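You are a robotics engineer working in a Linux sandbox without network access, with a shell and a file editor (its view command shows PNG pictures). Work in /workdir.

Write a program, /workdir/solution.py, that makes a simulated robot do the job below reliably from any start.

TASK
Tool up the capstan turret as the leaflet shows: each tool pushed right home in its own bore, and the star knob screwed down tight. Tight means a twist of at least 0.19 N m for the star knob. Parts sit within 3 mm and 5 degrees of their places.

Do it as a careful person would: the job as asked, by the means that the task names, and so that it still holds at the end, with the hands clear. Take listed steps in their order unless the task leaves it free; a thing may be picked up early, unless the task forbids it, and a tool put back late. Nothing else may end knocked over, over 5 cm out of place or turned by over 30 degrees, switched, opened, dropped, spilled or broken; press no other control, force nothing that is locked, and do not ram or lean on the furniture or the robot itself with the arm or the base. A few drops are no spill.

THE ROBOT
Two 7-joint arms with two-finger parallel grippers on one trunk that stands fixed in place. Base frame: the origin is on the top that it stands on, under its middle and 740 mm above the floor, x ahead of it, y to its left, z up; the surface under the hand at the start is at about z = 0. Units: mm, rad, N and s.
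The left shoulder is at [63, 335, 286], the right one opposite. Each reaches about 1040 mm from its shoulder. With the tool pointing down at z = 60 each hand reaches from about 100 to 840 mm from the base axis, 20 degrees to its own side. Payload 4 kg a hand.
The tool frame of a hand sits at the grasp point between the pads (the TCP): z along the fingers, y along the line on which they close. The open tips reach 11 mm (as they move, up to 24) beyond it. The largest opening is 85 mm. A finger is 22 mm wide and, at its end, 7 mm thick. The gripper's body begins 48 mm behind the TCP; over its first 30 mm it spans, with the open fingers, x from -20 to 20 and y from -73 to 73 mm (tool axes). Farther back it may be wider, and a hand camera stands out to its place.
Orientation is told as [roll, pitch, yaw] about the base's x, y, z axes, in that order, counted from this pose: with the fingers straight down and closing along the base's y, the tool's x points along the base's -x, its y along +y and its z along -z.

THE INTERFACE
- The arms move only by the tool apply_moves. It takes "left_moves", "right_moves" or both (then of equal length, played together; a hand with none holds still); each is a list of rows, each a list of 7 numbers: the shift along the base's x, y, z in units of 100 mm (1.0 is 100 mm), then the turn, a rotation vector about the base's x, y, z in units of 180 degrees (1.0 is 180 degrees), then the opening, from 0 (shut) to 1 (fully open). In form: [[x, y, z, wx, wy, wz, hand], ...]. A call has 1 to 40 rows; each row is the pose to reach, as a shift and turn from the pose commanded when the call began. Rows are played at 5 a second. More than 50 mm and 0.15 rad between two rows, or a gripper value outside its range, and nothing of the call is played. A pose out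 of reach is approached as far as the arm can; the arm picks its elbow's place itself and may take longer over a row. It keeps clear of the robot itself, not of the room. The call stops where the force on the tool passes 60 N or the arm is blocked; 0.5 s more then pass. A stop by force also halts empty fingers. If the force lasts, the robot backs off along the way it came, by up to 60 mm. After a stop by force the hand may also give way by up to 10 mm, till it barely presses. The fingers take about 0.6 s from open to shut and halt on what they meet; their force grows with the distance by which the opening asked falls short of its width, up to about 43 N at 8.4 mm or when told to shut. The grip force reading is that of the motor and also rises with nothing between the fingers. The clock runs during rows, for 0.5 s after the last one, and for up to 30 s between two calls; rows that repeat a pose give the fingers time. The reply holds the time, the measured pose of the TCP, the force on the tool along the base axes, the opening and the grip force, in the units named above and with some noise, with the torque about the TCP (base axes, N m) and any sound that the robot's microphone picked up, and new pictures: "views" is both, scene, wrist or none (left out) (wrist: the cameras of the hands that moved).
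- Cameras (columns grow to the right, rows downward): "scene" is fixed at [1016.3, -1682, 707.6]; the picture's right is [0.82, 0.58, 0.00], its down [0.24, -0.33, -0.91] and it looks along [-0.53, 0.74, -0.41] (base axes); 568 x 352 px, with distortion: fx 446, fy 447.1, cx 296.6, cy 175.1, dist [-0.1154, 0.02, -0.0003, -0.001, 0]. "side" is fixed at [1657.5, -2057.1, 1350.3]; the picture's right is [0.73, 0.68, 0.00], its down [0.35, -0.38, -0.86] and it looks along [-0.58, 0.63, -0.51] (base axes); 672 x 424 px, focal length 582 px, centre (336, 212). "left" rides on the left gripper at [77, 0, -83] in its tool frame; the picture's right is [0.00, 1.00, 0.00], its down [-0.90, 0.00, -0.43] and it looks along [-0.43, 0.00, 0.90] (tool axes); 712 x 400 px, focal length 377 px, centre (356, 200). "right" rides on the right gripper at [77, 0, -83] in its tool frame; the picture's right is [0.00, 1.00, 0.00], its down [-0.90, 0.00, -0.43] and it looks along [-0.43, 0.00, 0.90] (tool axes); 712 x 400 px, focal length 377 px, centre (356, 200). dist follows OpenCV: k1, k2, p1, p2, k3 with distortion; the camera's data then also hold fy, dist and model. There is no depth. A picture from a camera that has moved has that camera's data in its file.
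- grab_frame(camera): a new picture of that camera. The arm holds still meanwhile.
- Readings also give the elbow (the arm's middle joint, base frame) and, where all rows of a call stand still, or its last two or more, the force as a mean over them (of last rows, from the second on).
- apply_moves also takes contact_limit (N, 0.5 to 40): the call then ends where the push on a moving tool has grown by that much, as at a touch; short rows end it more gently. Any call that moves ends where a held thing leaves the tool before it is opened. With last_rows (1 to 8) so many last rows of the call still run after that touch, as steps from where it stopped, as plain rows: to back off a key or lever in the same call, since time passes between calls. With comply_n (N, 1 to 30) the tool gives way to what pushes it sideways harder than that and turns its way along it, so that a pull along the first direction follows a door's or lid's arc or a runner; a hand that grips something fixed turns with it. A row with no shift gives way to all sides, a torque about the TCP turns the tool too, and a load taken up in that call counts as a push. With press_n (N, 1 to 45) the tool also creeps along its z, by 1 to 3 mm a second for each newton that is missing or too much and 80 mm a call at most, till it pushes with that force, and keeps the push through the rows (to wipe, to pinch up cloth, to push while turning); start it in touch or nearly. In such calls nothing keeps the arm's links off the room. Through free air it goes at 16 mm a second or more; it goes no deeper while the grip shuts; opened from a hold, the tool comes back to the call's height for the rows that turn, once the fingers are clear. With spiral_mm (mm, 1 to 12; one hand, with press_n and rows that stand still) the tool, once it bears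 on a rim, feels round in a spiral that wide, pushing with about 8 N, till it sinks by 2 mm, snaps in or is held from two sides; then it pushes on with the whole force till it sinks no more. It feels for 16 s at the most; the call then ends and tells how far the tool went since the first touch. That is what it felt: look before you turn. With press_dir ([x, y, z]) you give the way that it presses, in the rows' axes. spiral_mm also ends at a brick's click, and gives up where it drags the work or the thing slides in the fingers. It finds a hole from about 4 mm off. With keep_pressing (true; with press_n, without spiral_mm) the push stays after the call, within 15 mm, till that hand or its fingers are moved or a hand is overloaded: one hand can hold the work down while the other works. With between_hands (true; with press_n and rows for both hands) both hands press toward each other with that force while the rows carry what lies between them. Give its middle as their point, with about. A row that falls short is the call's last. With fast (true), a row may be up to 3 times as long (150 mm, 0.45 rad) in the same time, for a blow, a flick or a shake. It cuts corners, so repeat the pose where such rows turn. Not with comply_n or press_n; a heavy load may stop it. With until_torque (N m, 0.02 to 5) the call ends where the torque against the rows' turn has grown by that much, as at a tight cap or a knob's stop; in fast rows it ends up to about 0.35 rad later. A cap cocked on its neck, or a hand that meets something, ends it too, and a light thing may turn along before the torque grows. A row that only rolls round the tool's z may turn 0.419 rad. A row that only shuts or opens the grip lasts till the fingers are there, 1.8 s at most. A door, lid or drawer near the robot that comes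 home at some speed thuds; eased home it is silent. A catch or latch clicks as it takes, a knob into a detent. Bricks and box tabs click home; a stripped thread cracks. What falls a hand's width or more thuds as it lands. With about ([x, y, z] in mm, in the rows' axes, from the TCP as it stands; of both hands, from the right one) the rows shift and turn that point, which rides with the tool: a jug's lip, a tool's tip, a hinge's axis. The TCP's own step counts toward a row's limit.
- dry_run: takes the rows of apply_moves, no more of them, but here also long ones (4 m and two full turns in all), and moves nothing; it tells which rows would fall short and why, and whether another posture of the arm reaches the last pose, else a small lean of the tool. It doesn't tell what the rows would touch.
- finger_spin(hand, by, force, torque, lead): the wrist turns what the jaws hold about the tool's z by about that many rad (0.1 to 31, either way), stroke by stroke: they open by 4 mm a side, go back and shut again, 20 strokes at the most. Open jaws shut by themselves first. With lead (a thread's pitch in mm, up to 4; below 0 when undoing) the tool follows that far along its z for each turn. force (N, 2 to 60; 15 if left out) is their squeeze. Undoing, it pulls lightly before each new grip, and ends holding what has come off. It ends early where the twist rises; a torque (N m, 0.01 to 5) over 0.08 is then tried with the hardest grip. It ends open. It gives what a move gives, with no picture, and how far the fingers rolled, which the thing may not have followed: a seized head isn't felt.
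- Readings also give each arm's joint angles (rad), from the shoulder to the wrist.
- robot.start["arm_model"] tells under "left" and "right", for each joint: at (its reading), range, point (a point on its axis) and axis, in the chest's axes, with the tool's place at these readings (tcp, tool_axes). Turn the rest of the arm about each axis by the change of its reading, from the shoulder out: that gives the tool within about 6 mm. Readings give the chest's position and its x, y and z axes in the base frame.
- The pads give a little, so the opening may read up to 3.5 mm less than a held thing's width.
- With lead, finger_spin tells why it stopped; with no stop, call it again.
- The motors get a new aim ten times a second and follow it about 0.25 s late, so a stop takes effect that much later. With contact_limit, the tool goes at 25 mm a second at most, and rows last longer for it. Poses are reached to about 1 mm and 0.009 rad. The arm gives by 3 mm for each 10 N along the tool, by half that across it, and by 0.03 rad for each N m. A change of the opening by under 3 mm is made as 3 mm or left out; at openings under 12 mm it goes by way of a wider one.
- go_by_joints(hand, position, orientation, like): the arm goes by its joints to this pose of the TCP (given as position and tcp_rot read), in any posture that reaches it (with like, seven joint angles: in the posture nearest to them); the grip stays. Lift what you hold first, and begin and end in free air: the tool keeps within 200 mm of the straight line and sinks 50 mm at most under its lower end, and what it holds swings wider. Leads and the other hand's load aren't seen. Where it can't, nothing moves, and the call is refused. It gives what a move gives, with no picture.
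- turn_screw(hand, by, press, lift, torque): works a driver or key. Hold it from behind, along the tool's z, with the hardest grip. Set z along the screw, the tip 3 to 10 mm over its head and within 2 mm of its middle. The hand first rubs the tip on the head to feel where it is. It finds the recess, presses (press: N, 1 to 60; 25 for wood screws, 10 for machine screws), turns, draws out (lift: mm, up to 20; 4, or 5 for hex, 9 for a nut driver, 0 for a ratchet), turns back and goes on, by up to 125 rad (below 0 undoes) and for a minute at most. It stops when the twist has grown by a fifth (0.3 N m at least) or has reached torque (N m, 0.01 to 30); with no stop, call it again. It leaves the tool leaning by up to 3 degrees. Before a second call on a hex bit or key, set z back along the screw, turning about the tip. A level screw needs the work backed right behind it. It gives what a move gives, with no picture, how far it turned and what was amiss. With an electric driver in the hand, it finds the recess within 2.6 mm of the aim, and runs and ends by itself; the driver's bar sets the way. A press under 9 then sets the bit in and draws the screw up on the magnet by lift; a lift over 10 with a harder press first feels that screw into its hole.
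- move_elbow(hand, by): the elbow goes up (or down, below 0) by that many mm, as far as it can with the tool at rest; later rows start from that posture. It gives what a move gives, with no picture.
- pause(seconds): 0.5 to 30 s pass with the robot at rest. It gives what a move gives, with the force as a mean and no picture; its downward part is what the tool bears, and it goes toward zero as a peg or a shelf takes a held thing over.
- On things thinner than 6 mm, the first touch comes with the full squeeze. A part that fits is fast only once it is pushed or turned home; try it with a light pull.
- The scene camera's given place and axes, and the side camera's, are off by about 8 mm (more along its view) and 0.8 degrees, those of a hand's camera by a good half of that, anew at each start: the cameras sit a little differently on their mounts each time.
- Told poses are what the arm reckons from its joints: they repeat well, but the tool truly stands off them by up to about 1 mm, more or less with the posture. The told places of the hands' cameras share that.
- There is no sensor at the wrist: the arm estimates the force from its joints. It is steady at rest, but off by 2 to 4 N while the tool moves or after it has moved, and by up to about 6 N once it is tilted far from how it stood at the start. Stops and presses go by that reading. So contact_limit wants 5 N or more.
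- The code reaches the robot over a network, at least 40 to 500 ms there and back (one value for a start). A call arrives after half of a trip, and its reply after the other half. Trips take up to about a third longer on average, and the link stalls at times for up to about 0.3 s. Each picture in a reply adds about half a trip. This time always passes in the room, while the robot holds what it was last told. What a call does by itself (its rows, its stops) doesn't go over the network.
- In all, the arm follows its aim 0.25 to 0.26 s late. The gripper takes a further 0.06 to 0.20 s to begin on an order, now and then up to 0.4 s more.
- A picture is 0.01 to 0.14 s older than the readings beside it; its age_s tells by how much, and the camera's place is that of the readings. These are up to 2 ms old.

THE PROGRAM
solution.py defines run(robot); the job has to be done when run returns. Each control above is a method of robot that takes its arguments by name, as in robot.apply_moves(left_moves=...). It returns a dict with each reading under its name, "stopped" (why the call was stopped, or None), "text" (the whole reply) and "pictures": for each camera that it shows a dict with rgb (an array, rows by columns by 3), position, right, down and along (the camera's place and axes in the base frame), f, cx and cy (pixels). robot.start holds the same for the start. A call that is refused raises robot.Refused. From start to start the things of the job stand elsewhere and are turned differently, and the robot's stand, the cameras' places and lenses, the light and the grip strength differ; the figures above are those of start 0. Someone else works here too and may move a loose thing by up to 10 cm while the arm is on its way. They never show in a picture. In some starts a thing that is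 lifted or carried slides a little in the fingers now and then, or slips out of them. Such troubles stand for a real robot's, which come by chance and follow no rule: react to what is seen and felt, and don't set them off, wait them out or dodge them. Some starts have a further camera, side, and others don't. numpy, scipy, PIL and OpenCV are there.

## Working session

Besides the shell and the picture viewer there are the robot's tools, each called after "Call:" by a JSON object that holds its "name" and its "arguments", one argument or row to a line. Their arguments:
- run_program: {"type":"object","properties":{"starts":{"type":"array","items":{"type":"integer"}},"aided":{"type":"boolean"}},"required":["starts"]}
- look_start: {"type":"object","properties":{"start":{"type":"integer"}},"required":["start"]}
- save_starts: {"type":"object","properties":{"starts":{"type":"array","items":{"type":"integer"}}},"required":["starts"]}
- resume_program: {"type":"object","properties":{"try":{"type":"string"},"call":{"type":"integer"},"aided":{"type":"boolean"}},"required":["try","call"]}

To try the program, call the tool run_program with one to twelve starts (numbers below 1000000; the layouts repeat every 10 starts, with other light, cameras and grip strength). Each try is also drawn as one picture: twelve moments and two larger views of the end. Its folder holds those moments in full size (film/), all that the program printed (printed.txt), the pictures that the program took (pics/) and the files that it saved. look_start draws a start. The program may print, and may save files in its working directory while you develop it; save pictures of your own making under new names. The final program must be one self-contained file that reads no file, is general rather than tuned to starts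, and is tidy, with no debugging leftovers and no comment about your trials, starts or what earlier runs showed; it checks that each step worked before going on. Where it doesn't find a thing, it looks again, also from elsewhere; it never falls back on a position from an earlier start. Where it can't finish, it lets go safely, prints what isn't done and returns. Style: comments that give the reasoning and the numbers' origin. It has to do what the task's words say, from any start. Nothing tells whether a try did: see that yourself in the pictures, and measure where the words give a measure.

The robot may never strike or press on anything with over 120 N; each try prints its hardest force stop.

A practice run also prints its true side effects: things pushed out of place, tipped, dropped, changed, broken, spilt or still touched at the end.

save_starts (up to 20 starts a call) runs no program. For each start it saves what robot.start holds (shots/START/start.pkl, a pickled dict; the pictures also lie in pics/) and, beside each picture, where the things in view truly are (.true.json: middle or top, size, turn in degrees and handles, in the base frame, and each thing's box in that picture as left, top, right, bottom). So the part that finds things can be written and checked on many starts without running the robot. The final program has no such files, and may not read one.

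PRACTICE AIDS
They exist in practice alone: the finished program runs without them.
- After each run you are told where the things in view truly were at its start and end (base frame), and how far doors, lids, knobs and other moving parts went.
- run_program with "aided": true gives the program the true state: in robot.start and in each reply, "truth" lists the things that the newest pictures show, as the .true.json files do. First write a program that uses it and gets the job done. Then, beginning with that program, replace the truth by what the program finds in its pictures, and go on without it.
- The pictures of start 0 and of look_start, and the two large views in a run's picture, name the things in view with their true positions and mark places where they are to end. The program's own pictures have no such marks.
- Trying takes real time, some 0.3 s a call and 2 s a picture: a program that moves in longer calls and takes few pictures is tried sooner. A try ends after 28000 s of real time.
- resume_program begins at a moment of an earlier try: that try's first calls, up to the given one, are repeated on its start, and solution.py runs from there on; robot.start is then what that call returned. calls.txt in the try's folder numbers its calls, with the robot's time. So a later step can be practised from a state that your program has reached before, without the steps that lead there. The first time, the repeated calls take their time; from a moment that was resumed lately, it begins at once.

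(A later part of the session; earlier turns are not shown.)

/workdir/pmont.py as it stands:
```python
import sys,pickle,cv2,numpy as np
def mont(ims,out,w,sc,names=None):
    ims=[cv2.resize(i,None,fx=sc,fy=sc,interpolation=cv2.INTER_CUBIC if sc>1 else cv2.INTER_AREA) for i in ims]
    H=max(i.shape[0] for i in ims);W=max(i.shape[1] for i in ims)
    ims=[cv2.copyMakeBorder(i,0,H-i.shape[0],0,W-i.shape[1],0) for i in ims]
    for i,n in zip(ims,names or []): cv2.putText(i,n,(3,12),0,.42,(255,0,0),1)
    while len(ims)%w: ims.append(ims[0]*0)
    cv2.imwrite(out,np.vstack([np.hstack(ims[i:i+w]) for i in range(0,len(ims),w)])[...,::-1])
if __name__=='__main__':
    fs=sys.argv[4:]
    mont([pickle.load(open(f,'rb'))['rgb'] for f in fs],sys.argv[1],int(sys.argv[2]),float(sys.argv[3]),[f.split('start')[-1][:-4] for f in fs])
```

```bash
cd /workdir; cat src/e_camera.py src/f_vision.py
```

```text
# ------------------------------------------------------------------- pictures

class Camera:
    """The hand's camera. It sits some mm off its told place, anew at each
    start; `mount` is that shift and turn, in the camera's own axes."""

    def __init__(self, data):
        self.f, self.centre = data["f"], np.array([data["cx"], data["cy"]]) - 0.5
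        self.size = np.array(data["rgb"].shape[1::-1])
        self.mount = np.zeros(6)
        self.cast = self.level = None  # the bench's hue and brightness, as last seen

    def pixels(self, local):
        return local[..., :2] / np.maximum(local[..., 2:], 1) * self.f + self.centre

    def shows(self, pixels, border=4):
        """Inside the picture, and not where the open fingers reach into its lowest part."""
        u, v = np.moveaxis(pixels / self.size, -1, 0)
        inside = ((pixels > border) & (pixels < self.size - border)).all(-1)
        return inside & ((v < 0.63) | (np.abs(u - 0.5) < 0.1))


def soft(x):
    return 0.5 + 0.5 * np.tanh(x)


# Hues as (log red/green, log blue/green), counted from the bench's hue, which
# takes out the colour cast: the middle and the spread of each.
HUES = {"bench": (0, -0.01, 0.05), "grey": (0.15, 0.05, 0.06), "wood": (0.33, -0.19, 0.07),
        "red": (1.1, 0, 0.25), "yellow": (0.33, -1.1, 0.22), "blue": (-0.2, 0.58, 0.17),
        "green": (-0.5, -0.4, 0.15), "orange": (0.8, -0.75, 0.17)}


class Picture:
    def __init__(self, data, camera, screens):
        self.camera, self.rgb = camera, data["rgb"]
        self.told = pose(data["position"], turn(Rotation.from_matrix(
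            np.transpose([data["right"], data["down"], data["along"]])).as_rotvec()))
        rgb = cv2.GaussianBlur(self.rgb.astype(np.float32), (0, 0), 0.9)
        log = np.log(rgb + 12)  # the offset keeps the grain of black things from showing as hue
        hue, bright = log[..., [0, 2]] - log[..., 1:2], rgb.mean(-1)
        if camera.cast is None:  # the bench is the greenest large thing in an overview
            camera.cast = np.median(hue[hue[..., 0] < np.percentile(hue[..., 0], 15)], axis=0)
        for _ in range(2):
            bench = np.linalg.norm(hue - camera.cast, axis=-1) < 0.07
            if bench.mean() > 0.04 or camera.level is None:
                camera.cast, camera.level = np.median(hue[bench], axis=0), np.median(bright[bench])
        odds = {name: 1 / (1 + (np.linalg.norm(hue - camera.cast - (u, v), axis=-1) / spread) ** 2) ** 3
                for name, (u, v, spread) in HUES.items()}
        total, bright = sum(odds.values()), bright / camera.level
        kinds = {name: np.float32(value / total) for name, value in odds.items()}
        grey = np.maximum(kinds["grey"], soft((0.35 - bright) / 0.08))  # black has no hue
        self.kinds = kinds | {
            "grey": grey, "ground": np.minimum(kinds["bench"] + kinds["wood"], 1 - grey), "wood": kinds["wood"] * soft((bright - 0.85) / 0.15),
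            "white": grey * soft((bright - 1.15) / 0.2), "dark": grey * soft((1.0 - bright) / 0.25),
            "light": grey * soft((bright - 0.7) / 0.2), "plain": kinds["grey"] + kinds["wood"]}
        # For edges, hue counts double: steel on the bench hardly differs in brightness.
        self.tone = (2 * rgb - rgb.mean(-1, keepdims=True)) / np.float32(camera.level)
        self.open = np.ones(camera.size[::-1] // 8 + 1, bool)
        self.screen(screens)

    def screen(self, solids):
        """Leave out, in blocks of 8 pixels, where these tall things hide the bench."""
        v, u = np.indices(self.open.shape) * 8 + 3.5
        rays = np.dstack([(np.dstack([u, v]) - self.camera.centre) / self.camera.f, u * 0 + 1])
        frame = self.frame()
        rays = rays @ frame[:3, :3].T
        ground = frame[:3, 3] + rays * frame[2, 3] / np.maximum(-rays[..., 2:], 0.1)
        self.open &= in_sight(frame[:3, 3], ground, solids, np.arange(10, 500, 30))

    def shows(self, pixels):
        u, v = np.moveaxis(np.clip(pixels, 0, self.camera.size - 1).astype(int), -1, 0)
        return self.camera.shows(pixels) & self.open[v // 8, u // 8]

    def frame(self, mount=None):
        return nudged(self.told, self.camera.mount if mount is None else mount)

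    def pixels(self, points, mount=None):
        frame = self.frame(mount)
        return self.camera.pixels((points - frame[:3, 3]) @ frame[:3, :3])

    def sample(self, kind, points):
        """How much each point looks like this kind of surface, and whether it is in view."""
        pixels = self.pixels(points)
        u, v = np.moveaxis(np.clip(np.rint(pixels), 0, self.camera.size - 1).astype(int), -1, 0)
        return self.kinds[kind][v, u], self.shows(pixels)

    @cached_property
    def edge_maps(self):
        """For 12 directions of the normal, how clear an edge lies near each pixel (0 to 1)."""
        across, down = (cv2.Sobel(self.tone, cv2.CV_32F, *order, scale=1 / 8) for order in ((1, 0), (0, 1)))
        xx, xy, yy = ((a * b).sum(-1) for a, b in ((across, across), (across, down), (down, down)))
        faint, maps = (0.06 * (np.linalg.norm(self.tone, axis=-1) + 0.5)) ** 2, []
        for c, s, _ in heading(np.arange(12) * np.pi / 12).astype(np.float32):
            square = np.maximum(c * c * xx + 2 * c * s * xy + s * s * yy, 0)
            square = np.maximum(4 * square - 3 * (xx + yy), 0)  # nothing beyond 30 degrees off
            maps.append(cv2.GaussianBlur(square / (square + faint), (0, 0), 1.0))
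        return np.stack(maps)

    def edginess(self, pixels, normals):
        u, v = np.moveaxis(np.clip(np.rint(pixels), 0, self.camera.size - 1).astype(int), -1, 0)
        direction = np.rint(np.arctan2(normals[:, 1], normals[:, 0]) * 12 / np.pi).astype(int) % 12
        return self.edge_maps[direction, v, u]

    def edges(self, pixels, normals, reach):
        """How far along each normal the likeliest edge lies, and how clear it is (0 to 1)."""
        t = np.arange(-reach - 1.5, reach + 1.6, 0.25)
        line = 0
        for aside in (-1.5, 0, 1.5):  # three lines side by side, against the grain
            at = np.float32((pixels + aside * normals[:, ::-1] * [1, -1])[:, None]
                            + t[:, None] * normals[:, None])
            line = line + cv2.remap(self.tone, at[..., 0], at[..., 1], cv2.INTER_CUBIC,
                                    borderMode=cv2.BORDER_REPLICATE) / 3
        slope = np.linalg.norm(line[:, 4:] - line[:, :-4], axis=-1)
        before, at, after, t = slope[:, :-4], slope[:, 2:-2], slope[:, 4:], t[4:-4]
        clear = at ** 2 / (at ** 2 + (0.06 * (np.linalg.norm(line[:, 4:-4], axis=-1) + 0.5)) ** 2)
        clear *= (at >= slope[:, 1:-3]) & (at >= slope[:, 3:-1])
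        best = np.arange(len(at)), np.argmax(clear * at ** 0.3 * np.exp(-0.5 * (t / reach) ** 2), 1)
        peak = (before - after)[best] / np.minimum((before - 2 * at + after)[best], -1e-6)
        return t[best[1]] + np.clip(peak, -1, 1) / 4, clear[best]


def in_sight(eyes, points, solids, steps=(25, 45, 70, 100, 140, 180, 230, 280)):
    """Whether the lines from the points to the eyes pass all the solids."""
    way = eyes - points
    length = np.linalg.norm(way, axis=-1, keepdims=True)
    free = np.ones(way.shape[:-1], bool)
    for step in steps:
        on_line = points + way * np.minimum(step / length, 1)
        for solid in solids:
            free &= solid.distance(on_line) > -0.1
    return free


def vantages(camera, target, distance):
    """Hand poses that have the target well in the picture, from all sides."""
    ring = heading(np.arange(8) * np.pi / 4)
    sides = unit(np.vstack([Z, Z + 0.27 * ring, Z + 0.58 * ring, Z + ring]))
    leans = turn(0.35 * np.array([0 * X, X, -X, Y, -Y]))
    axes = (about(Z, np.arange(12) * np.pi / 6)[:, None] @ FINGERS_DOWN @ leans).reshape(-1, 3, 3)
    hands = pose(target + distance * sides[:, None] - axes @ LENS[:3, 3], axes).reshape(-1, 4, 4)
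    u, v = (camera.pixels(place(inverse(hands @ LENS), target[None])[:, 0]) / camera.size).T
    return hands[(np.abs(u - 0.5) < 0.3) & (np.abs(v - 0.36) < 0.11)]


def lookouts():
    """Hand poses for an overview, higher than the leaflet."""
    spots = grid([200, 330, 460], np.arange(-950, 1, 135), 330)[:, None]
    return pose(spots, about(Z, np.arange(8) * np.pi / 4) @ FINGERS_DOWN).reshape(-1, 4, 4)


# --------------------------------------------------------------------- vision
# Each thing is first found roughly by its colours, then fitted by its edges.

def rim(x0, x1, half, z, step):
    """Points round a level rectangle, with the directions of its sides."""
    return polygon(np.array([(x0, -half, z), (x1, -half, z), (x1, half, z), (x0, half, z)]), step)


def polygon(corners, step):
    sides = [segment(a, b, step) for a, b in zip(corners, np.roll(corners, -1, axis=0))]
    return np.concatenate(sides, 1)


def segment(a, b, step):
    n = max(int(np.linalg.norm(b - a) / step), 1)
    return np.stack([a + (b - a) * (np.arange(n)[:, None] + 0.5) / n, np.tile(unit(b - a), (n, 1))])


def leaflet_face(across, up):
    return grid(0, across, up) @ about(Y, -LEAFLET_LEAN).T + LEAFLET_FOOT * Z


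def patches(name):
    """What a thing looks like from above: (kind of surface, weight, points in its frame)."""
    ring = heading(np.arange(12) * np.pi / 6)
    if name == TURRET:
        return [("light", 2, np.vstack([ring * 44, ring[::2] * 20]) + HEX_TOP * Z),
                ("grey", 2, rim(SLIDE[0] + 7, SLIDE[1] - 7, SLIDE[2] - 7, SLIDE[3], 30)[0]),
                ("ground", 2, rim(SLIDE[0] - 16, SLIDE[1] + 16, SLIDE[2] + 16, 12, 30)[0])]
    if name == BOARD:
        x, y = BOARD_HALF
        return [("wood", 1, rim(12 - x, x - 12, y - 12, BOARD_TOP, 40)[0]),
                ("bench", 1, rim(-12 - x, x + 12, y + 12, 3, 40)[0])]
    if name == LEAFLET:
        across, sides = np.linspace(-1, 1, 9) * (LEAFLET_HALF - 14), np.array([-1, 1])
        return [("light", 1, leaflet_face(across, [12, 60])), ("bench", 1, grid(14, across, 0)),
                ("light", 1, leaflet_face(sides * (LEAFLET_HALF - 14), [12, 50, 90])),
                ("ground", 1, leaflet_face(sides * (LEAFLET_HALF + 14), [12, 50, 90]))]
    if name == KNOB:
        return [("dark", 2, np.vstack([ring * 18, ring[::2] * 8]) + KNOB_TOP * Z),
                ("ground", 2, ring * 31 + 19 * Z)]
    tool = TOOLS[name]
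    r, back = tool.radius, np.array([(0, -0.5, 0.87), Z, (0, 0.5, 0.87)])

    def top(places, radius):
        return (grid(places, 0, 0)[:, None] + radius * back).reshape(-1, 3)

    return [(tool.colour, 3, np.vstack([top([6, 9, 12], r), grid(9, [-0.8 * r, 0.8 * r], 0.6 * r)])),
            ("dark" if tool.colour == "white" else "plain", 1, top([19, 23, 27], r)),
            ("light", 2, top([-24, -19, -14], SHANK_R)),
            ("ground", 1, np.vstack([grid([-25, -18], [-14, 14], 0), grid(-37, [-4, 4], 0)])),
            ("ground", 1, grid([5, 12, 27], [-1.2 * r - 3, 1.2 * r + 3], 0))]


def likeness(name, frames, pictures):
    """From 0 to 1, how well the colours agree with the thing at each of these frames."""
    if name in TOOLS:  # its colours are the same however it has rolled
        frames = along(frames[..., :3, 3], frames[..., :3, 0])
    score = weights = 0
    for kind, weight, local in patches(name):
        points = place(frames, local)
        samples = [picture.sample(kind, points) for picture in pictures]
        looks = sum(shown for _, shown in samples)
        # What no picture shows counts against it, but less than a wrong colour.
        mean = (sum(value * shown for value, shown in samples) + 0.03) / (looks + 0.1)
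        score, weights = score + weight * np.log(mean.mean(-1) + 0.02), weights + weight
    return np.exp(score / weights)


def turned_outline(pieces, rims, eye):
    """The contours of pieces turned about the x axis, and their rims at (s, r)."""
    facing, off = np.arctan2(eye[2], eye[1]), np.hypot(eye[1], eye[2])

    def around(angle):
        return np.roll(heading(facing + angle), 1, axis=-1)

    lines = []
    for s0, r0, s1, r1 in pieces:
        graze = np.arccos(np.clip((r0 + (r1 - r0) / (s1 - s0) * (eye[0] - s0)) / off, -1, 1))
        lines += [segment(s0 * X + r0 * side, s1 * X + r1 * side, 2) for side in around([graze, -graze])]
    for s, r in rims:
        angles = np.linspace(-np.pi, np.pi, int(2 * r), endpoint=False)
        lines.append(np.stack([s * X + r * around(angles), around(angles + np.pi / 2)]))
    return np.concatenate(lines, 1)


def unhidden(lines, pieces, eye):
    """The edge points that these turned pieces don't hide."""
    rays = lines[0] + unit(eye - lines[0]) * np.array(RAY_STEPS)[:, None, None]
    s, radius = np.reshape(pieces, (-1, 2)).T
    inside = np.hypot(rays[..., 1], rays[..., 2]) < np.interp(rays[..., 0], s, radius, 0, 0) - 0.05
    return lines[:, ~inside.any(0)]


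def tool_outline(name, eye):
    """The rims at the shank's end and the shoulder show behind their chamfers."""
    tool, end, shoulder = TOOLS[name], 0.7 - SHANK_LENGTH, 0.5
    r, band = tool.radius, tool.radius + BAND_PROUD
    pieces = [(end, SHANK_R, shoulder, SHANK_R), (shoulder, r, BAND[0], r), (BAND[0], band, BAND[1], band),
              (BAND[1], r, tool.body, r), *tool.nose]
    rims = [(end, SHANK_R), (shoulder, r), (BAND[0], band), (BAND[1], band), (tool.body, r)]
    lines = [turned_outline(pieces, rims, eye)]
    for middle in np.outer([-1, 1], WHEEL_OFFSET * Y) if name == KNURLER else []:
        wheel = unhidden(turned_outline([WHEEL], [WHEEL[:2], WHEEL[2:]], eye - middle), [WHEEL], eye - middle)
        lines.append(wheel + [[middle], [0 * X]])
    return unhidden(np.concatenate(lines, 1), pieces, eye)


def knob_outline(eye):
    """The contour of the star's rounded side, and the rim of its flat top."""
    angles = np.arange(72) * np.pi / 36
    star = (STAR_MEAN - STAR_WAVE * np.cos(6 * angles))[:, None] * heading(angles)
    outward = np.cross(unit(np.roll(star, -1, axis=0) - np.roll(star, 1, axis=0)), Z)
    # In section the side is half an ellipse; the contour is where the line of sight grazes it.
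    sight = eye - star - STAR_MIDDLE * Z
    graze = unit(np.column_stack([np.abs(sight[:, 2]), -np.sign(sight[:, 2]) * (sight * outward).sum(1)]) * STAR_SIDE)
    out, up = ((graze - [1, 0]) * STAR_SIDE).T
    rings = [star + out[:, None] * heading(angles) + np.outer(STAR_MIDDLE + up, Z)]
    if eye[2] > KNOB_TOP:
        rings.append((star * STAR_TOP_SHARE + KNOB_TOP * Z)[::2])
    return np.concatenate([[ring, unit(np.roll(ring, -1, axis=0) - np.roll(ring, 1, axis=0))] for ring in rings], 1)


RAY_STEPS = (0.6, 1.5, 3, 6, 10, 15, 22, 30, 40, 55, 70)


def outline(name, eye):
    """Points on the edges of a thing that show from this eye, with the edges'
    directions, all in the thing's frame."""
    if name in TOOLS:
        return tool_outline(name, eye)
    if name == KNOB:
        return knob_outline(eye)
    if name == BOARD:
        points, tangents = rim(-BOARD_HALF[0], *BOARD_HALF, BOARD_TOP, 10)
        return np.stack([points, tangents])
    if name == LEAFLET:
        left, left_up, right, right_up = leaflet_face([-LEAFLET_HALF, LEAFLET_HALF], [0, 200])
        return np.concatenate([segment(a, b, 10) for a, b in ((left, left_up), (left, right), (right, right_up))], 1)
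    corners = HEX_EDGE[0] / np.cos(np.pi / 6) * heading((np.arange(6) + 0.5) * np.pi / 3) + HEX_EDGE[1] * Z
    lines = np.concatenate([polygon(corners, 3), rim(*SLIDE, 12), rim(*PLATE, 12)], 1)
    return lines[:, in_sight(eye, lines[0], turret_solids(pose()), RAY_STEPS)]


Match = namedtuple("Match", "picture points pixels normals clear")


def drawn(name, frame, picture, keep=None):
    """The edges of a thing as a picture should show them: points in the thing's
    frame, pixels and normals. keep(points, pixels) tells which of them to use."""
    points, tangents = outline(name, place(inverse(frame), picture.frame()[None, :3, 3])[0])
    pixels = picture.pixels(place(frame, points))
    ahead = picture.pixels(place(frame, points + 0.1 * tangents)) - pixels + 1e-9
    use = keep(points, pixels) if keep else picture.shows(pixels)
    return points[use], pixels[use], unit(ahead[use, ::-1] * [1, -1])


def snap(name, frames, shifts, pictures, count=1, keep=None):
    """Of these frames, each moved by all the shifts, those that lie best on the pictures' edges."""
    scores = np.zeros((len(frames), len(shifts)))
    for score, frame in zip(scores, frames):
        for picture in pictures:
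            points, _, normals = (values[::2] for values in drawn(name, frame, picture, keep))
            pixels = picture.pixels(place(frame, points) + shifts[:, None])
            score += picture.edginess(pixels, normals).sum(-1) / max(len(points), 20)
    return [shifted(frames[i], shifts[scores[i].argmax()]) for i in np.argsort(-scores.max(1))[:count]]


def match(name, frame, picture, reach, keep=None):
    """Pair the edges of a thing with those that the picture has within `reach` mm."""
    points, pixels, normals = drawn(name, frame, picture, keep)
    if not len(points):
        return Match(picture, points, pixels, normals, np.zeros(0))
    scale = picture.camera.f / np.linalg.norm(place(frame, points) - picture.frame()[:3, 3], axis=1).mean()
    offsets, clear = picture.edges(pixels, normals, max(reach * scale, 1.5))
    return Match(picture, points, pixels + offsets[:, None] * normals, normals, clear)


def misses(matches, frame, mount=None):
    """How many pixels each edge point of the thing lies off its partner."""
    return np.concatenate([((m.picture.pixels(place(frame, m.points), mount) - m.pixels) * m.normals).sum(-1)
                           for m in matches])


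def solve(errors, weights, start, spread, tolerance):
    """The numbers that make the errors least, held to 0 +- spread. Errors
    beyond the tolerance count less and less."""
    x = start / spread
    for _ in range(3):
        now = errors(x * spread)
        slopes = np.stack([errors((x + step) * spread) - now for step in 1e-3 * np.eye(len(x))]) / 1e-3
        weighted = slopes * weights / (1 + (now / tolerance) ** 2) / 2
        x = x - np.linalg.solve(weighted @ slopes.T + np.eye(len(x)), weighted @ now + x)
    return x * spread


Fit = namedtuple("Fit", "frame support matches")


def fit(name, frame, pictures, spread, reaches=(4, 3, 2, 1.2, 0.8), keep=None):
    """Move a thing until its edges lie on those of the pictures. spread: how
    far it may be off, along and about its own axes. The support is the share
    of its edges that is found, in the picture that agrees least."""
    x, spread = np.zeros(6), np.maximum(spread, 1e-6)
    for reach in reaches:
        matches = [match(name, nudged(frame, x), picture, reach, keep) for picture in pictures]
        clear = np.concatenate([m.clear for m in matches])
        x = solve(lambda x: misses(matches, nudged(frame, x)), clear, x, spread, max(reach, 0.7))
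    frame = nudged(frame, x)
    support = [(m.clear / (1 + (misses([m], frame) / 1.3) ** 4)).sum() / max(len(m.clear), 30) for m in matches]
    return Fit(frame, min(support), matches)


def guesses(name, pictures, spots, count, apart):
    """The frames, above these spots, at which the colours speak most for the thing."""
    kind, _, local = patches(name)[0]
    middle = local.mean(0) if name in TOOLS or name == KNOB else 0 * Z
    if name not in (BOARD, LEAFLET):  # most spots fail at a glance
        glance = [picture.sample(kind, spots + local.mean(0)[2] * Z) for picture in pictures]
        spots = spots[sum(value * shown for value, shown in glance) > 0.35]
    yaws = {BOARD: np.arange(0, 180, 6), LEAFLET: np.arange(-30, 31, 5), KNOB: [0]}.get(name, np.arange(0, 360, 8))
    axes = about(Z, np.radians(yaws))
    frames = pose(spots[:, None] - axes @ (middle * [1, 1, 0]), axes).reshape(-1, 4, 4)
    score, best = likeness(name, frames, pictures) if len(frames) else np.zeros(0), []
    while len(best) < count and score.max(initial=0) > 0.3:
        frame = frames[score.argmax()]
        best.append((frame, score.max()))
        alike = (frames[:, :3, 0] @ frame[:3, 0] > 0.5) | (name == BOARD)
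        score[alike & (np.linalg.norm(frames[:, :3, 3] - frame[:3, 3], axis=1) < apart)] = 0
    return best


LEVEL = np.array([20, 20, 0, 0, 0, 0.2])  # the spread of a thing that stands on the bench
FREE = np.array([20, 20, 15, 0.03, 0.03, 0.2])


def find_fixture(name, pictures, spots, count=1):
    """The turret, the leaflet or the boards, from overview pictures."""
    found = []
    for frame, _ in guesses(name, pictures, spots, count + 3, 150 if name == BOARD else 25):
        shares = [p.shows(p.pixels(place(frame, patches(name)[0][2]))).mean() for p in pictures]
        showing = [p for p, share in zip(pictures, shares) if share >= 0.5 * max(shares)]
        frame = fit(name, frame, showing, LEVEL, (12, 8, 5, 3, 2)).frame
        score = likeness(name, frame, pictures)
        if name == TURRET:  # all grey, it has the same colours either way round
            score *= max(fit_turret(frame, picture).support for picture in showing) / 0.8
        found.append((score, frame))
    return [frame for score, frame in sorted(found, key=lambda f: -f[0])[:count] if score > 0.55]


def fit_turret(frame, picture, spread=FREE):
    """The turret in one close picture, from a frame that may be 15 mm off."""
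    tries = frame @ pose(grid(np.arange(-15, 16, 3), np.arange(-15, 16, 3), 0))
    starts = [frame, tries[likeness(TURRET, tries, [picture]).argmax()]]
    return max((fit(TURRET, start, [picture], spread, (8, 6, 4, 2, 1, 0.6)) for start in starts),
               key=lambda f: f.support)


def calibrate(camera, pictures, turret):
    """Find the camera's mount and the turret's frame together, from close
    pictures of the turret. Returns that frame and the support of the worst picture."""
    fits = [fit_turret(turret, picture) for picture in pictures]
    matches = [f.matches[0] for f in fits if f.support > 0.5]
    if len(matches) < 3:
        return turret, 0
    # The mount is off by about 5 mm and half a degree.
    x, spread = np.r_[np.zeros(6), camera.mount], np.r_[LEVEL + 1e-6, 5, 5, 5, 0.008, 0.008, 0.008]
    for tolerance in (30, 5, 2, 1):
        clear = np.concatenate([m.clear for m in matches])
        x = solve(lambda x: misses(matches, nudged(turret, x[:6]), x[6:]), clear / 4, x, spread, tolerance)
    camera.mount = x[6:]
    result = fit(TURRET, nudged(turret, x[:6]), [m.picture for m in matches], LEVEL, (1.5, 1))
    return result.frame, result.support


def resting(name, spots, boards):
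    """The frames' origins of a part that lies above these spots, on the bench or on a board."""
    floor = np.zeros(len(spots))
    for board in boards:
        floor[(np.abs(place(inverse(board), spots)[:, :2]) < BOARD_HALF).all(1)] = BOARD_TOP
    return spots * [1, 1, 0] + np.outer(floor + (TOOLS[name].radius if name in TOOLS else 0), Z)


def attitudes(name, frame, closely):
    """Ways in which a loose part may lie about this frame. A tool may lean on a
    board's edge. The knob stands, leans on its star or lies on its back."""
    if name in TOOLS:
        pitches = np.radians([-14, -7, 0, 7, 14] if closely else [0])
        turns = about(Z, np.radians(np.arange(-12, 13, 3)))[:, None] @ about(Y, pitches)
        middle = pose(9 * X)
        return along(frame[:3, 3], frame[:3, 0] * [1, 1, 0]) @ middle @ pose(axes=turns.reshape(-1, 3, 3)) @ inverse(middle)
    tilts = turn(np.vstack([0 * X, 0.63 * heading(np.arange(12) * np.pi / 6)]))
    turns = tilts[:, None] @ about(Z, np.radians(np.arange(0, 60, 12)))
    middle = pose(STAR_MIDDLE * Z)
    return pose((frame @ middle)[:3, 3], turns.reshape(-1, 3, 3)) @ inverse(middle)


def fit_part(name, frame, pictures, closely=False):
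    """A loose part near this frame: (score from 0 to 1, frame). Only pictures
    from two sides tell its height and its lean closely."""
    steps = np.arange(-6, 6.1, 1.5)
    shifts = grid(steps, steps, np.arange(-4, 7, 2) if closely else 0)
    starts = snap(name, attitudes(name, frame, closely), shifts, pictures, 3)
    if name == KNURLER:
        rolls = pose(axes=about(X, np.radians(np.arange(0, 180, 8))))
        starts = [snap(name, start @ rolls, np.zeros((1, 3)), pictures)[0] for start in starts]
    spread = [5, 5, 5, 0.1, 0.1, 0.2] if name == KNOB else [5, 5, 4, 0.2 * (name == KNURLER), 0.1, 0.1]
    fits = [fit(name, start, pictures, spread, (2, 1.5, 1, 0.7)) for start in starts]
    return max(((f.support * likeness(name, f.frame, pictures), f.frame) for f in fits), key=lambda f: f[0])


def find_part(name, picture, spots, boards):
    """A loose part in one picture, above one of the spots: (score from 0 to 1, frame)."""
    spots = resting(name, spots, boards)
    rough = guesses(name, [picture], spots[picture.shows(picture.pixels(spots))], 3, 20)
    return max((fit_part(name, frame, [picture]) for frame, _ in rough), key=lambda f: f[0], default=(0, None))
```

```bash
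cd /workdir; cat src/g_scout.py src/h_plan.py; cat p1.py dv.py ed.py
```

```text
# -------------------------------------------------------------------- looking

# The part of the bench that the right hand reaches: from x, to x, from y, to y.
REACH = (-20, 520, -1170, 230)
# Loose things on a board stand up to 53 mm high, and may not be where they were.
CLUTTER = Box(pose(), (-2000, -2000, 0), (2000, 2000, 55))
SEEN, SURE = 0.3, 0.42  # scores of a part that may be there, and of one that is


def bench_spots(step, x_from=REACH[0]):
    return grid(np.arange(x_from, REACH[1], step), np.arange(*REACH[2:], step), 0)


def middle(name, frame):
    return place(frame, (9 * X if name in TOOLS else STAR_MIDDLE * Z)[None])[0]


def levelled(name, frame, boards):
    """A part that is measured to lie nearly flat on the bench or a board does so exactly."""
    rest = resting(name, frame[None, :3, 3], boards)[0]
    rest[2] = min((rest[2] - BOARD_TOP, rest[2], rest[2] + BOARD_TOP), key=lambda z: abs(z - frame[2, 3]))
    axis = frame[:3, 0 if name in TOOLS else 2]
    spin = np.cross(axis, unit(axis * [1, 1, 0]) if name in TOOLS else Z * np.sign(axis[2]))
    if np.linalg.norm(spin) < 0.022 and abs(rest[2] - frame[2, 3]) < 1.6:
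        return pose(rest, turn(spin) @ frame[:3, :3])
    return frame


class Scout:
    """Looks with the right hand's camera and keeps what is known of the bench."""

    def __init__(self, robot, arm, other):
        self.robot, self.arm, self.other = robot, arm, other
        self.camera = Camera(robot.start["pictures"][arm.side])
        self.turret, self.leaflets, self.boards = None, [], []
        self.loose, self.mounted = {}, {}  # frames in the base frame, and in the turret's
        self.overview = []
        self.lookouts = lookouts()

    def screens(self):
        """What stands high enough to hide a part from above."""
        return [self.arm.column, self.other.column, *TRUNK[:3], *map(leaflet_solid, self.leaflets)]

    def solids(self, without=()):
        solids = [BENCH, *TRUNK, *self.other.solids(), *map(leaflet_solid, self.leaflets)]
        solids += [Box(board, (*np.negative(BOARD_HALF), 0), (*BOARD_HALF, BOARD_TOP)) for board in self.boards]
        frames = dict(self.loose)
        if self.turret is not None and TURRET not in without:
            solids += turret_solids(self.turret)
            frames |= {name: self.turret @ frame for name, frame in self.mounted.items()}
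        return solids + [solid for name, frame in frames.items() if name not in without
                         for solid in part_solids(name, frame)]

    def shoot(self):
        data = self.robot.grab_frame(camera=self.arm.side)["pictures"][self.arm.side]
        return Picture(data, self.camera, self.screens())

    def go(self, hands, costs):
        """Bring the open hand to the best of these poses that it can get to."""
        solids, balls = self.solids() + [CLUTTER], hand_balls(OPEN)
        cost, q = self.arm.rate(hands[:, None], solids, balls, 20)
        cost += costs + 0.25 * np.abs(q - self.arm.joints) @ [1, 1, 1, 1, 1, 1, 0.4]
        for i in np.argsort(cost)[:25]:
            if np.isfinite(cost[i]) and self.arm.travel(q[i], hands[i], solids, balls):
                return i
        raise Trouble("the hand finds no place to look from")

    def sweep(self, cells, want, most):
        """Yield pictures from above, each of as many wanted cells as can be."""
        eyes = self.lookouts @ LENS
        local = place(inverse(eyes), cells)
        seen = self.camera.shows(self.camera.pixels(local), 30) & (np.linalg.norm(local, axis=-1) < 600)
        seen &= in_sight(eyes[:, None, :3, 3], cells, self.screens())
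        seen[~np.isfinite(self.arm.model.postures(self.lookouts)[1].min(1))] = False
        for _ in range(most):
            gain = seen @ want
            i = self.go(self.lookouts, -8 * gain / gain.max())
            want = np.where(seen[i], want / 20, want)
            seen[i] = False
            yield self.shoot()

    def view(self, target, distance, earlier=(), side=0 * Z, turned=False):
        """A close picture, from another side than the earlier ones. A steep one
        is best, for the bench glares at a slant."""
        hands = vantages(self.camera, target, distance)
        eyes = (hands @ LENS)[:, :3, 3]
        sides, others = unit(eyes - target), self.screens()
        if not turned and self.turret is not None:
            others += turret_solids(self.turret)
        costs = 6 * np.abs(sides[:, 2] - 0.9) - 3 * sides @ side
        for offset in np.vstack([0 * Z, 30 * heading(np.arange(4) * np.pi / 2)]):
            costs += 3 * ~in_sight(eyes, target + offset + 20 * Z * turned, others)
        for picture in earlier:
            apart = np.linalg.norm(sides - unit(picture.told[:3, 3] - target), axis=1)
            costs += 6 * np.clip(1 - apart / 0.75, 0, 1)
            if turned:  # the mount shows only between pictures with the hand turned
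                costs += 4 * np.clip(hands[:, :3, 1] @ picture.told[:3, 0], 0, 1)
        self.go(hands, costs)
        return self.shoot()

    def survey(self):
        """Find the turret and all that lies about, and calibrate the camera."""
        cells = bench_spots(42, -80) + 20 * Z
        for count, picture in enumerate(self.sweep(cells, np.ones(len(cells)), 20), 1):
            self.overview.append(picture)
            if count >= 9 and self._find_turret():
                break
        else:
            raise Trouble("the turret is not to be found")
        self.boards = find_fixture(BOARD, self.overview, bench_spots(14, 100), 2)
        self._find_leaflet()
        for picture in self.overview:
            picture.screen(self.screens())
        best = dict.fromkeys([*TOOLS, KNOB], SURE)
        for name in best:
            for picture in self.overview:
                score, frame = find_part(name, picture, self.spots(name), self.boards)
                if score > best[name]:
                    best[name], self.loose[name] = score, frame

    def _find_leaflet(self):
        spots = grid(np.arange(-120, 140, 10), np.arange(-1100, -100, 12), 0)
        self.leaflets = find_fixture(LEAFLET, self.overview, spots)

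    def _find_turret(self):
        self._find_leaflet()
        for frame in find_fixture(TURRET, self.overview, bench_spots(10, 60)):
            self.turret, close = frame, []
            for _ in range(5):
                close.append(self.view(frame[:3, 3] + 70 * Z, 220, close, turned=True))
            self.turret, support = calibrate(self.camera, close, frame)
            self.overview += close
            if support > 0.55:
                return True
        self.turret = None
        return False

    def spots(self, name, around=None, radius=135, wrong=()):
        """Where a loose part may lie: not in the turret, nor where another part lies."""
        spots = bench_spots(4)
        if around is not None:
            spots = spots[np.linalg.norm((spots - around)[:, :2], axis=1) < radius]
        taken = turret_solids(self.turret) + [Rod(at - 50 * Z, at + 50 * Z, 15) for at in wrong]
        if name == KNOB:  # any dark body passes for it at a glance
            taken += [solid for other, frame in self.loose.items() if other != KNOB
                      for solid in part_solids(other, frame)[:2]]
        return spots[np.min([solid.distance(spots + 22 * Z) for solid in taken], 0) > 3]

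    def search(self, name, around, wrong):
        """Look all over the bench for a part, first about where it last was."""
        cells = bench_spots(42) + 20 * Z
        want = np.ones(len(cells))
        if around is not None:
            want += 30 * np.exp(-(np.linalg.norm(cells - around, axis=1) / 130) ** 2)
        best = 0, None
        for picture in self.sweep(cells, want, 18):
            found = find_part(name, picture, self.spots(name, wrong=wrong), self.boards)
            best = max(best, found, key=lambda f: f[0])
            if best[0] > SURE + 0.05:
                break
        if best[0] < SEEN:
            raise Trouble(f"the {name} is not to be found")
        self.loose[name] = best[1]

    def notice(self, picture, around, without):
        """Keep track of the other loose parts that a close picture shows."""
        for name in [*TOOLS, KNOB]:
            if name != without and name not in self.mounted:
                score, frame = find_part(name, picture, self.spots(name, around), self.boards)
                known = self.loose.get(name)
                if score > SURE + 0.05 and (known is None or np.linalg.norm(
                        middle(name, frame) - middle(name, known)) > 6):
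                    self.loose[name] = frame

    def locate(self, name, around=None):
        """A loose part's frame, closely, from two fresh pictures that agree."""
        wrong = []
        for _ in range(4):
            if name not in self.loose:
                self.search(name, around, wrong[1:])
            taken, last = [], None
            for _ in range(4):
                around = middle(name, self.loose[name])
                # The knurler's wheels show how it has rolled, but only from the front.
                taken.append(self.view(around, 190, taken[-2:], self.loose[name][:3, 0] * (name == KNURLER)))
                self.notice(taken[-1], around, name)
                score, frame = find_part(name, taken[-1], self.spots(name, around), self.boards)
                if score < SEEN - 0.05:
                    if last is None and len(taken) > 1:
                        break
                    continue
                self.loose[name] = frame
                if last is not None:
                    score, frame = fit_part(name, frame, [last, taken[-1]], closely=True)
                    if score > SURE - 0.05:
                        self.loose[name] = levelled(name, frame, self.boards)
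                        return self.loose[name]
                last = taken[-1]
            wrong.append(middle(name, self.loose.pop(name)))
        raise Trouble(f"the {name} can't be made out")

    def refit_turret(self):
        """Look at the turret anew, from two sides, after it has been moved."""
        close = []
        for _ in range(4):
            close.append(self.view(self.turret[:3, 3] + 70 * Z, 230, close, turned=True))
            turns = self.turret @ pose(axes=about(Z, np.radians(np.arange(-24, 25, 2))))
            steps = np.arange(-20, 21, 2)
            found = fit(TURRET, snap(TURRET, turns, grid(steps, steps, 0), close[-2:])[0], close[-2:], LEVEL)
            if len(close) > 1 and found.support > 0.5:
                self.turret = found.frame
                return close[-2:]
        raise Trouble("the turret can't be made out")

    def bare(self, points, pictures):
        """Whether some picture shows the green of the bench at these points."""
        samples = [picture.sample("bench", points) for picture in pictures]
        return np.max([value * shown for value, shown in samples], 0) > 0.5


# ------------------------------------------------------------------- planning
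# A grasp is the frame of the held thing in the hand's tool frame.

HOVER = 85.0  # lifts what is held over the clutter
SLACK = 12.0  # how much wider than a thing the fingers are as they come and go
READY = 20.0  # the shank's end waits this far from the turret, where the camera sees past its edge

Plan = namedtuple("Plan", "grasp path posture")


def width_of(name):
    return {TURRET: 2 * STUD_R, KNOB: STAR_FLATS + 1}.get(name) or 2 * TOOLS[name].radius


def working_balls(name):
    """The hand, both shut on this thing and as far open as it gets beside it."""
    shut, wide = hand_balls(width_of(name)), hand_balls(width_of(name) + SLACK)
    return np.vstack([wide, shut[shut[:, 2] > finger_tip(width_of(name)) - 6]])


def leaning(hands):
    return np.arccos(np.clip(-hands[..., 2, 2], -1, 1))


def grasps(name, frame):
    """Ways to hold a thing that is at this frame, with their costs. The hand may
    tip about the line on which it closes; the pads hold all the same."""
    if name in TOOLS:
        # The pads must stay 9 mm clear of the shoulder, for the fingers' links
        # to pass the turret. The camera is best on the shank's side.
        places = [s for s in (20, 25, 30) if s <= TOOLS[name].body - 8]
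        options = (places, (7, 10, 13), np.arange(-48, 49, 8), np.arange(-24, 25, 12), (0, 180))
        s, depth, pitch, roll, yaw = (v.ravel() for v in np.meshgrid(*options))
        base = along(frame[:3, 3], frame[:3, 0]) @ pose(np.outer(s, X), about(X, np.radians(roll)))
        costs = (s - 20) / 10 + (13 - depth) / 5 + (roll / 24) ** 2 + yaw / 60
    else:
        options = ((5, 7), np.arange(-32, 33, 4), np.arange(0, 360, 15)) if name == TURRET else (
            (8, 12), np.arange(-48, 49, 8), np.arange(0, 360, 30))
        depth, pitch, yaw = (v.ravel() for v in np.meshgrid(*options))
        height = STUD_TOP - 1 if name == TURRET else STAR_MIDDLE
        base = frame @ pose(height * Z, about(Z, np.radians(yaw)))
        # Across the knob's flats each pad lies on two lobes; across its tips on one.
        costs, yaw = (depth.max() - depth) / 3 + 3 * (name == KNOB) * (yaw % 60 == 0), 0 * yaw
    axes = about(Y, np.radians(pitch)) @ about(Z, np.radians(yaw)) @ FINGERS_DOWN
    hands = base @ pose(axes=axes) @ pose(np.outer(depth - finger_tip(width_of(name)), Z))
    return inverse(hands) @ frame, costs + (pitch / 25) ** 2


def descents(hands):
    """Paths from above down to these poses, along the plane of the pads."""
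    across = hands[..., :3, 1]
    up = unit(Z - across * across[..., 2:])
    return np.stack([shifted(hands, up * height) for height in (HOVER, 40, 15, 0)], -3)


def insertions(hands, seats):
    """Down before the bore, in along it, and up again."""
    back = seats[..., :3, 0] * (SHANK_LENGTH + READY)
    halfway = shifted(hands, back / 2)[..., None, :, :]
    return np.concatenate([descents(shifted(hands, back)), halfway, descents(hands)[..., ::-1, :, :]], -3)


def screwings(hands, _):
    """Down onto the stud, with room for the strokes of the wrist to either side."""
    strokes = hands[..., None, :, :] @ pose(axes=about(Z, np.array([-0.5, -1, 0, 0.5, 1])))
    paths = np.concatenate([descents(hands), strokes], -3)
    return np.where(leaning(hands)[..., None, None, None] < 0.06, paths, pose(1e4 * Z))


def set_downs(hands, _):
    return descents(hands)


# Where a held thing may go: its frames there, their costs, and paths(hands, frames).
Goals = namedtuple("Goals", "frames costs paths")


def bore_goals(turret, name):
    """A round tool may go in rolled any way; the knurler with its wheels level."""
    rolls = np.array([0, 180]) if name == KNURLER else np.arange(-48, 49, 12)
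    return Goals(seat(turret, name) @ pose(axes=about(X, np.radians(rolls))), 0.0 * rolls, insertions)


def stud_goals(turret):
    spins = np.arange(12) * np.pi / 6
    return Goals(turret @ pose(HEX_TOP * Z, about(Z, spins)), 0 * spins, screwings)


def pair(arm, name, held, costs, goals, solids):
    """The best of these grasps for bringing a thing to one of the goals: the
    grasp's number, the goal's frame and the plan there. None if there is none."""
    hands = goals.frames @ inverse(held)[:, None]
    # A rolled hand dips one finger, which is worse than a tipped one.
    rough = costs[:, None] + goals.costs + leaning(hands) ** 2 + (hands[..., 2, 1] / 0.4) ** 2
    rough[(leaning(hands) > 1.25) | (np.abs(hands[..., 2, 1]) > 0.5)] = np.inf
    order = np.argsort(rough, axis=None)[:min(np.isfinite(rough).sum(), 3000)]
    for first in range(0, len(order), 150):
        i, j = np.unravel_index(order[first:first + 150], rough.shape)
        paths = goals.paths(hands[i, j], goals.frames[j])
        cost, q = arm.rate(paths, solids, working_balls(name), 2)
        k = np.argmin(cost + rough[i, j])
        if np.isfinite(cost[k]):
            return i[k], goals.frames[j[k]], Plan(held[i[k]], paths[k], q[k])
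    return None


def plan_pick(arm, name, frame, goals, solids, barred=()):
    """How to pick a part up so that it can be brought to one of the goals."""
    held, costs = grasps(name, frame)
    paths = descents(frame @ inverse(held))
    cost, q = arm.rate(paths, solids, working_balls(name), 2)
    for pose_ in barred:
        cost[np.linalg.norm(paths[:, -1, :3, :3] - pose_[:3, :3], axis=(1, 2)) < 0.25] = np.inf
    found = pair(arm, name, held, cost + costs, goals, solids)
    return found and Plan(held[found[0]], paths[found[0]], q[found[0]])


def plan_shove(arm, name, start, end, solids):
    """How to take hold of a thing, move it straight to `end` and leave it there."""
    held, costs = grasps(name, start)
    if name == KNOB:  # only its flats pass on a twist
        held, costs = held[costs < 3], costs[costs < 3]
    way = between(start, end, 40, 0.2) @ inverse(held)[:, None]
    paths = np.concatenate([descents(start @ inverse(held)), way, descents(way[:, -1])[:, -2::-1]], 1)
    cost, q = arm.rate(paths, solids, working_balls(name), 1.5)
    k = np.argmin(cost + costs)
    return Plan(held[k], paths[k], q[k]) if np.isfinite(cost[k]) else None


def roomy(arm, turret, solids):
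    """Whether the hand gets at all bores and the stud, when tipped 24 degrees at most."""
    solids = solids + turret_solids(turret)
    for name in [*TOOLS, KNOB]:
        goals = bore_goals(turret, name) if name in TOOLS else stud_goals(turret)
        held, costs = grasps(name, goals.frames[len(goals.frames) // 2 * (name != KNURLER)])
        if not pair(arm, name, held[costs < 1], costs[costs < 1], goals, solids):
            return False
    return True


exec(open('dv.py').read())
F=pickle.load(open('tmp/fix.pkl','rb')); R=pickle.load(open('tmp/parts.pkl','rb'))
class Rb: pass
def scout(s):
    rb=Rb(); rb.start=pickle.load(open(f'shots/{s}/start.pkl','rb')); arm=Arm(rb,'right'); left=Arm(rb,'left')
    q,c=left.model.postures(pose([450,450,330],FINGERS_DOWN)); left.reply=dict(left.reply); left.reply['left_joint angles']=q[c.argmin()]
    sc=Scout(rb,arm,left); sc.turret=F[s]['turret']; sc.boards=F[s]['boards']; sc.leaflets=F[s]['leaflet'] if s!=18 else [pose([-51,-300,0],about(Z,-.07))]
    sc.loose={n:levelled(n,R[n,s][0],sc.boards) for n in [*TOOLS,KNOB]}
    if s==10: sc.loose[KNOB]=pose([392,-335,12],about(Z,2.09))
    return sc
def desc(name,G):
    H=inverse(G); z=-H[:3,2]
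    if name in TOOLS: return 'p%d r%d f%d'%(round(np.degrees(np.arcsin(z[0]))),round(np.degrees(np.arctan2(z[1],z[2]))),H[0,0]>0)
    return 'p%d y%d'%(round(np.degrees(np.arccos(min(z[2],1)))),round(np.degrees(np.arctan2(H[1,1],H[0,1])))%60)
if __name__=='__main__':
  for s in range(10,20):
    sc=scout(s); arm=sc.arm; t0=time.time(); loose=sc.loose; sc.loose={}; base=sc.solids([TURRET]); sc.loose=loose
    for d in range(0,200,20):
        if roomy(arm,shifted(sc.turret,d*X),base): break
    sc.turret=shifted(sc.turret,d*X); line='%d shift %d %.0fs: '%(s,d,time.time()-t0); t0=time.time()
    for n in sorted(TOOLS,key=lambda n:np.linalg.norm(loose[n][:3,3]-sc.turret[:3,3]))+[KNOB]:
        p=plan_pick(arm,n,sc.loose[n],bore_goals(sc.turret,n) if n in TOOLS else stud_goals(sc.turret),sc.solids([n]))
        line+=n[:5]+' '+(desc(n,p.grasp) if p else 'NONE')+' | '; del sc.loose[n]
        if n in TOOLS: sc.mounted[n]=seat(pose(),n)
    print(line,'%.0fs'%(time.time()-t0))
import glob,pickle,time,sys
exec(''.join(open(f).read() for f in sorted(glob.glob('/workdir/src/[a-z]_*.py'))))
from pmont import mont
np.set_printoptions(suppress=True,precision=2,linewidth=170)
def load(s,tag='',run='009'):
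    return [pickle.load(open(f,'rb'))|{'file':f} for f in sorted(glob.glob(f'/workdir/runs/{run}_start{s}/*{tag}*.pkl'))]
def truth_frame(t):
    yaw=np.radians(t['yaw']); c=np.array(t['centre'])
    if t['name'] in TOOLS: return along(c-heading(yaw)*(t['size'][0]/2-28),heading(yaw))
    if t['name']==KNOB: return pose(c-13*Z,about(Z,yaw))
    if t['name']=='capstan turret': return pose(c*[1,1,0]-25*heading(yaw),about(Z,yaw))
    return pose(c*[1,1,0],about(Z,yaw))
SCREENS=[Rod((60,-330,0),(60,-330,336),48),Rod((60,335,0),(60,335,336),48),*TRUNK[:3]]
def terr(name,fr,t):
    tt=truth_frame(t)
    c=place(fr,np.array([[t['size'][0]/2-28,0,0]]) if name in TOOLS else 13*Z[None])[0]
    dy=wrap(np.arctan2(fr[1,0],fr[0,0])-np.radians(t['yaw']),2*np.pi if name in TOOLS else np.pi/3)
    return np.r_[c-t['centre'],np.degrees(dy),np.degrees(np.arcsin(fr[2,0]) if name in TOOLS else np.arccos(min(fr[2,2],1)))]
def sub(f,a,b):
    s=open(f).read(); assert a in s,(f,a); open(f,'w').write(s.replace(a,b))
def cut(f,a,b,new):
    s=open(f).read(); i=s.index(a); j=s.index(b,i) if b else len(s); open(f,'w').write(s[:i]+new+s[j:])
```

View /workdir/start0/pics/000_scene.png

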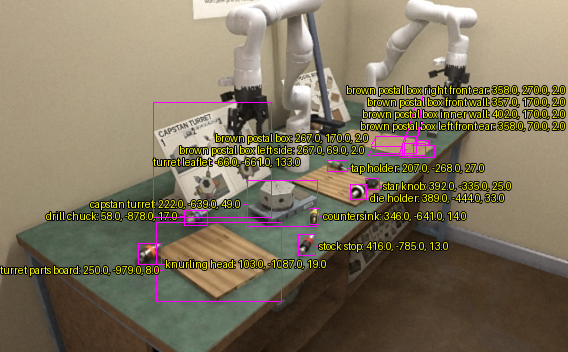

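```bash
cd /workdir; time python p1.py; ls runs runs/009_start15 | head -80
```

```text
10 shift 0 1s: count p0 r0 f0 | stock p0 r0 f0 | drill p8 r0 f0 | die h p0 r0 f0 | tap h p16 r0 f0 | knurl NONE | star  p0 y0 |  5s
11 shift 0 1s: drill p0 r0 f0 | die h p0 r0 f0 | knurl p0 r-11 f0 | count p24 r0 f0 | stock p-16 r0 f0 | tap h NONE | star  p0 y0 |  3s
12 shift 0 1s: count p0 r0 f0 | drill p0 r0 f0 | tap h p8 r0 f0 | knurl p-8 r22 f0 | stock p-16 r-12 f0 | die h p0 r0 f0 | star  p0 y30 |  4s
13 shift 80 2s: knurl NONE | stock p0 r0 f0 | drill p0 r0 f0 | die h p0 r0 f0 | count p0 r0 f0 | tap h p-8 r0 f0 | star  p0 y0 |  4s
14 shift 0 1s: count p0 r0 f0 | tap h p0 r0 f0 | stock p0 r0 f0 | knurl p0 r0 f0 | die h p0 r12 f0 | drill p0 r12 f0 | star  p0 y0 |  6s
15 shift 0 1s: knurl p0 r178 f0 | die h p8 r0 f0 | drill p0 r0 f0 | stock p0 r0 f0 | count NONE | tap h NONE | star  NONE |  4s
16 shift 0 1s: drill p0 r0 f0 | die h p0 r0 f0 | count p-24 r0 f0 | knurl p0 r175 f0 | stock p0 r0 f0 | tap h p32 r0 f0 | star  p0 y0 |  5s
17 shift 0 1s: drill p0 r-12 f0 | stock p0 r0 f0 | knurl p-8 r11 f0 | count p8 r0 f0 | tap h p0 r0 f0 | die h p0 r-24 f0 | star  p0 y0 |  4s
18 shift 80 2s: stock p0 r0 f0 | knurl p0 r-12 f0 | tap h p0 r0 f0 | die h p0 r-12 f0 | count p0 r0 f0 | drill p-8 r0 f0 | star  p0 y30 |  4s
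19 shift 60 2s: tap h p-8 r0 f0 | count NONE | knurl p32 r12 f0 | drill p0 r0 f0 | stock p0 r0 f0 | die h p0 r0 f0 | star  p0 y0 |  4s
runs:
002_start0
003_start0
004_start0
005_start0
006_start0
007_start0
008_start3
009_start10
009_start11
009_start12
009_start13
009_start14
009_start15
009_start16
009_start17
009_start18
009_start19

runs/009_start15:
00_survey.pkl
01_survey.pkl
02_survey.pkl
03_survey.pkl
04_survey.pkl
05_survey.pkl
06_survey.pkl
07_survey.pkl
08_capstan.pkl
09_capstan.pkl
10_capstan.pkl
11_capstan.pkl
12_stock.pkl
13_stock.pkl
14_countersink.pkl
15_countersink.pkl
16_drill.pkl
17_drill.pkl
18_tap.pkl
19_tap.pkl
20_knurling.pkl
21_knurling.pkl
22_die.pkl
23_die.pkl
24_star.pkl
25_star.pkl
calls.txt
film
film.png
log.txt
pics
printed.txt
solution.py
real	0m59.042s
user	0m57.394s
sys	0m1.668s
```

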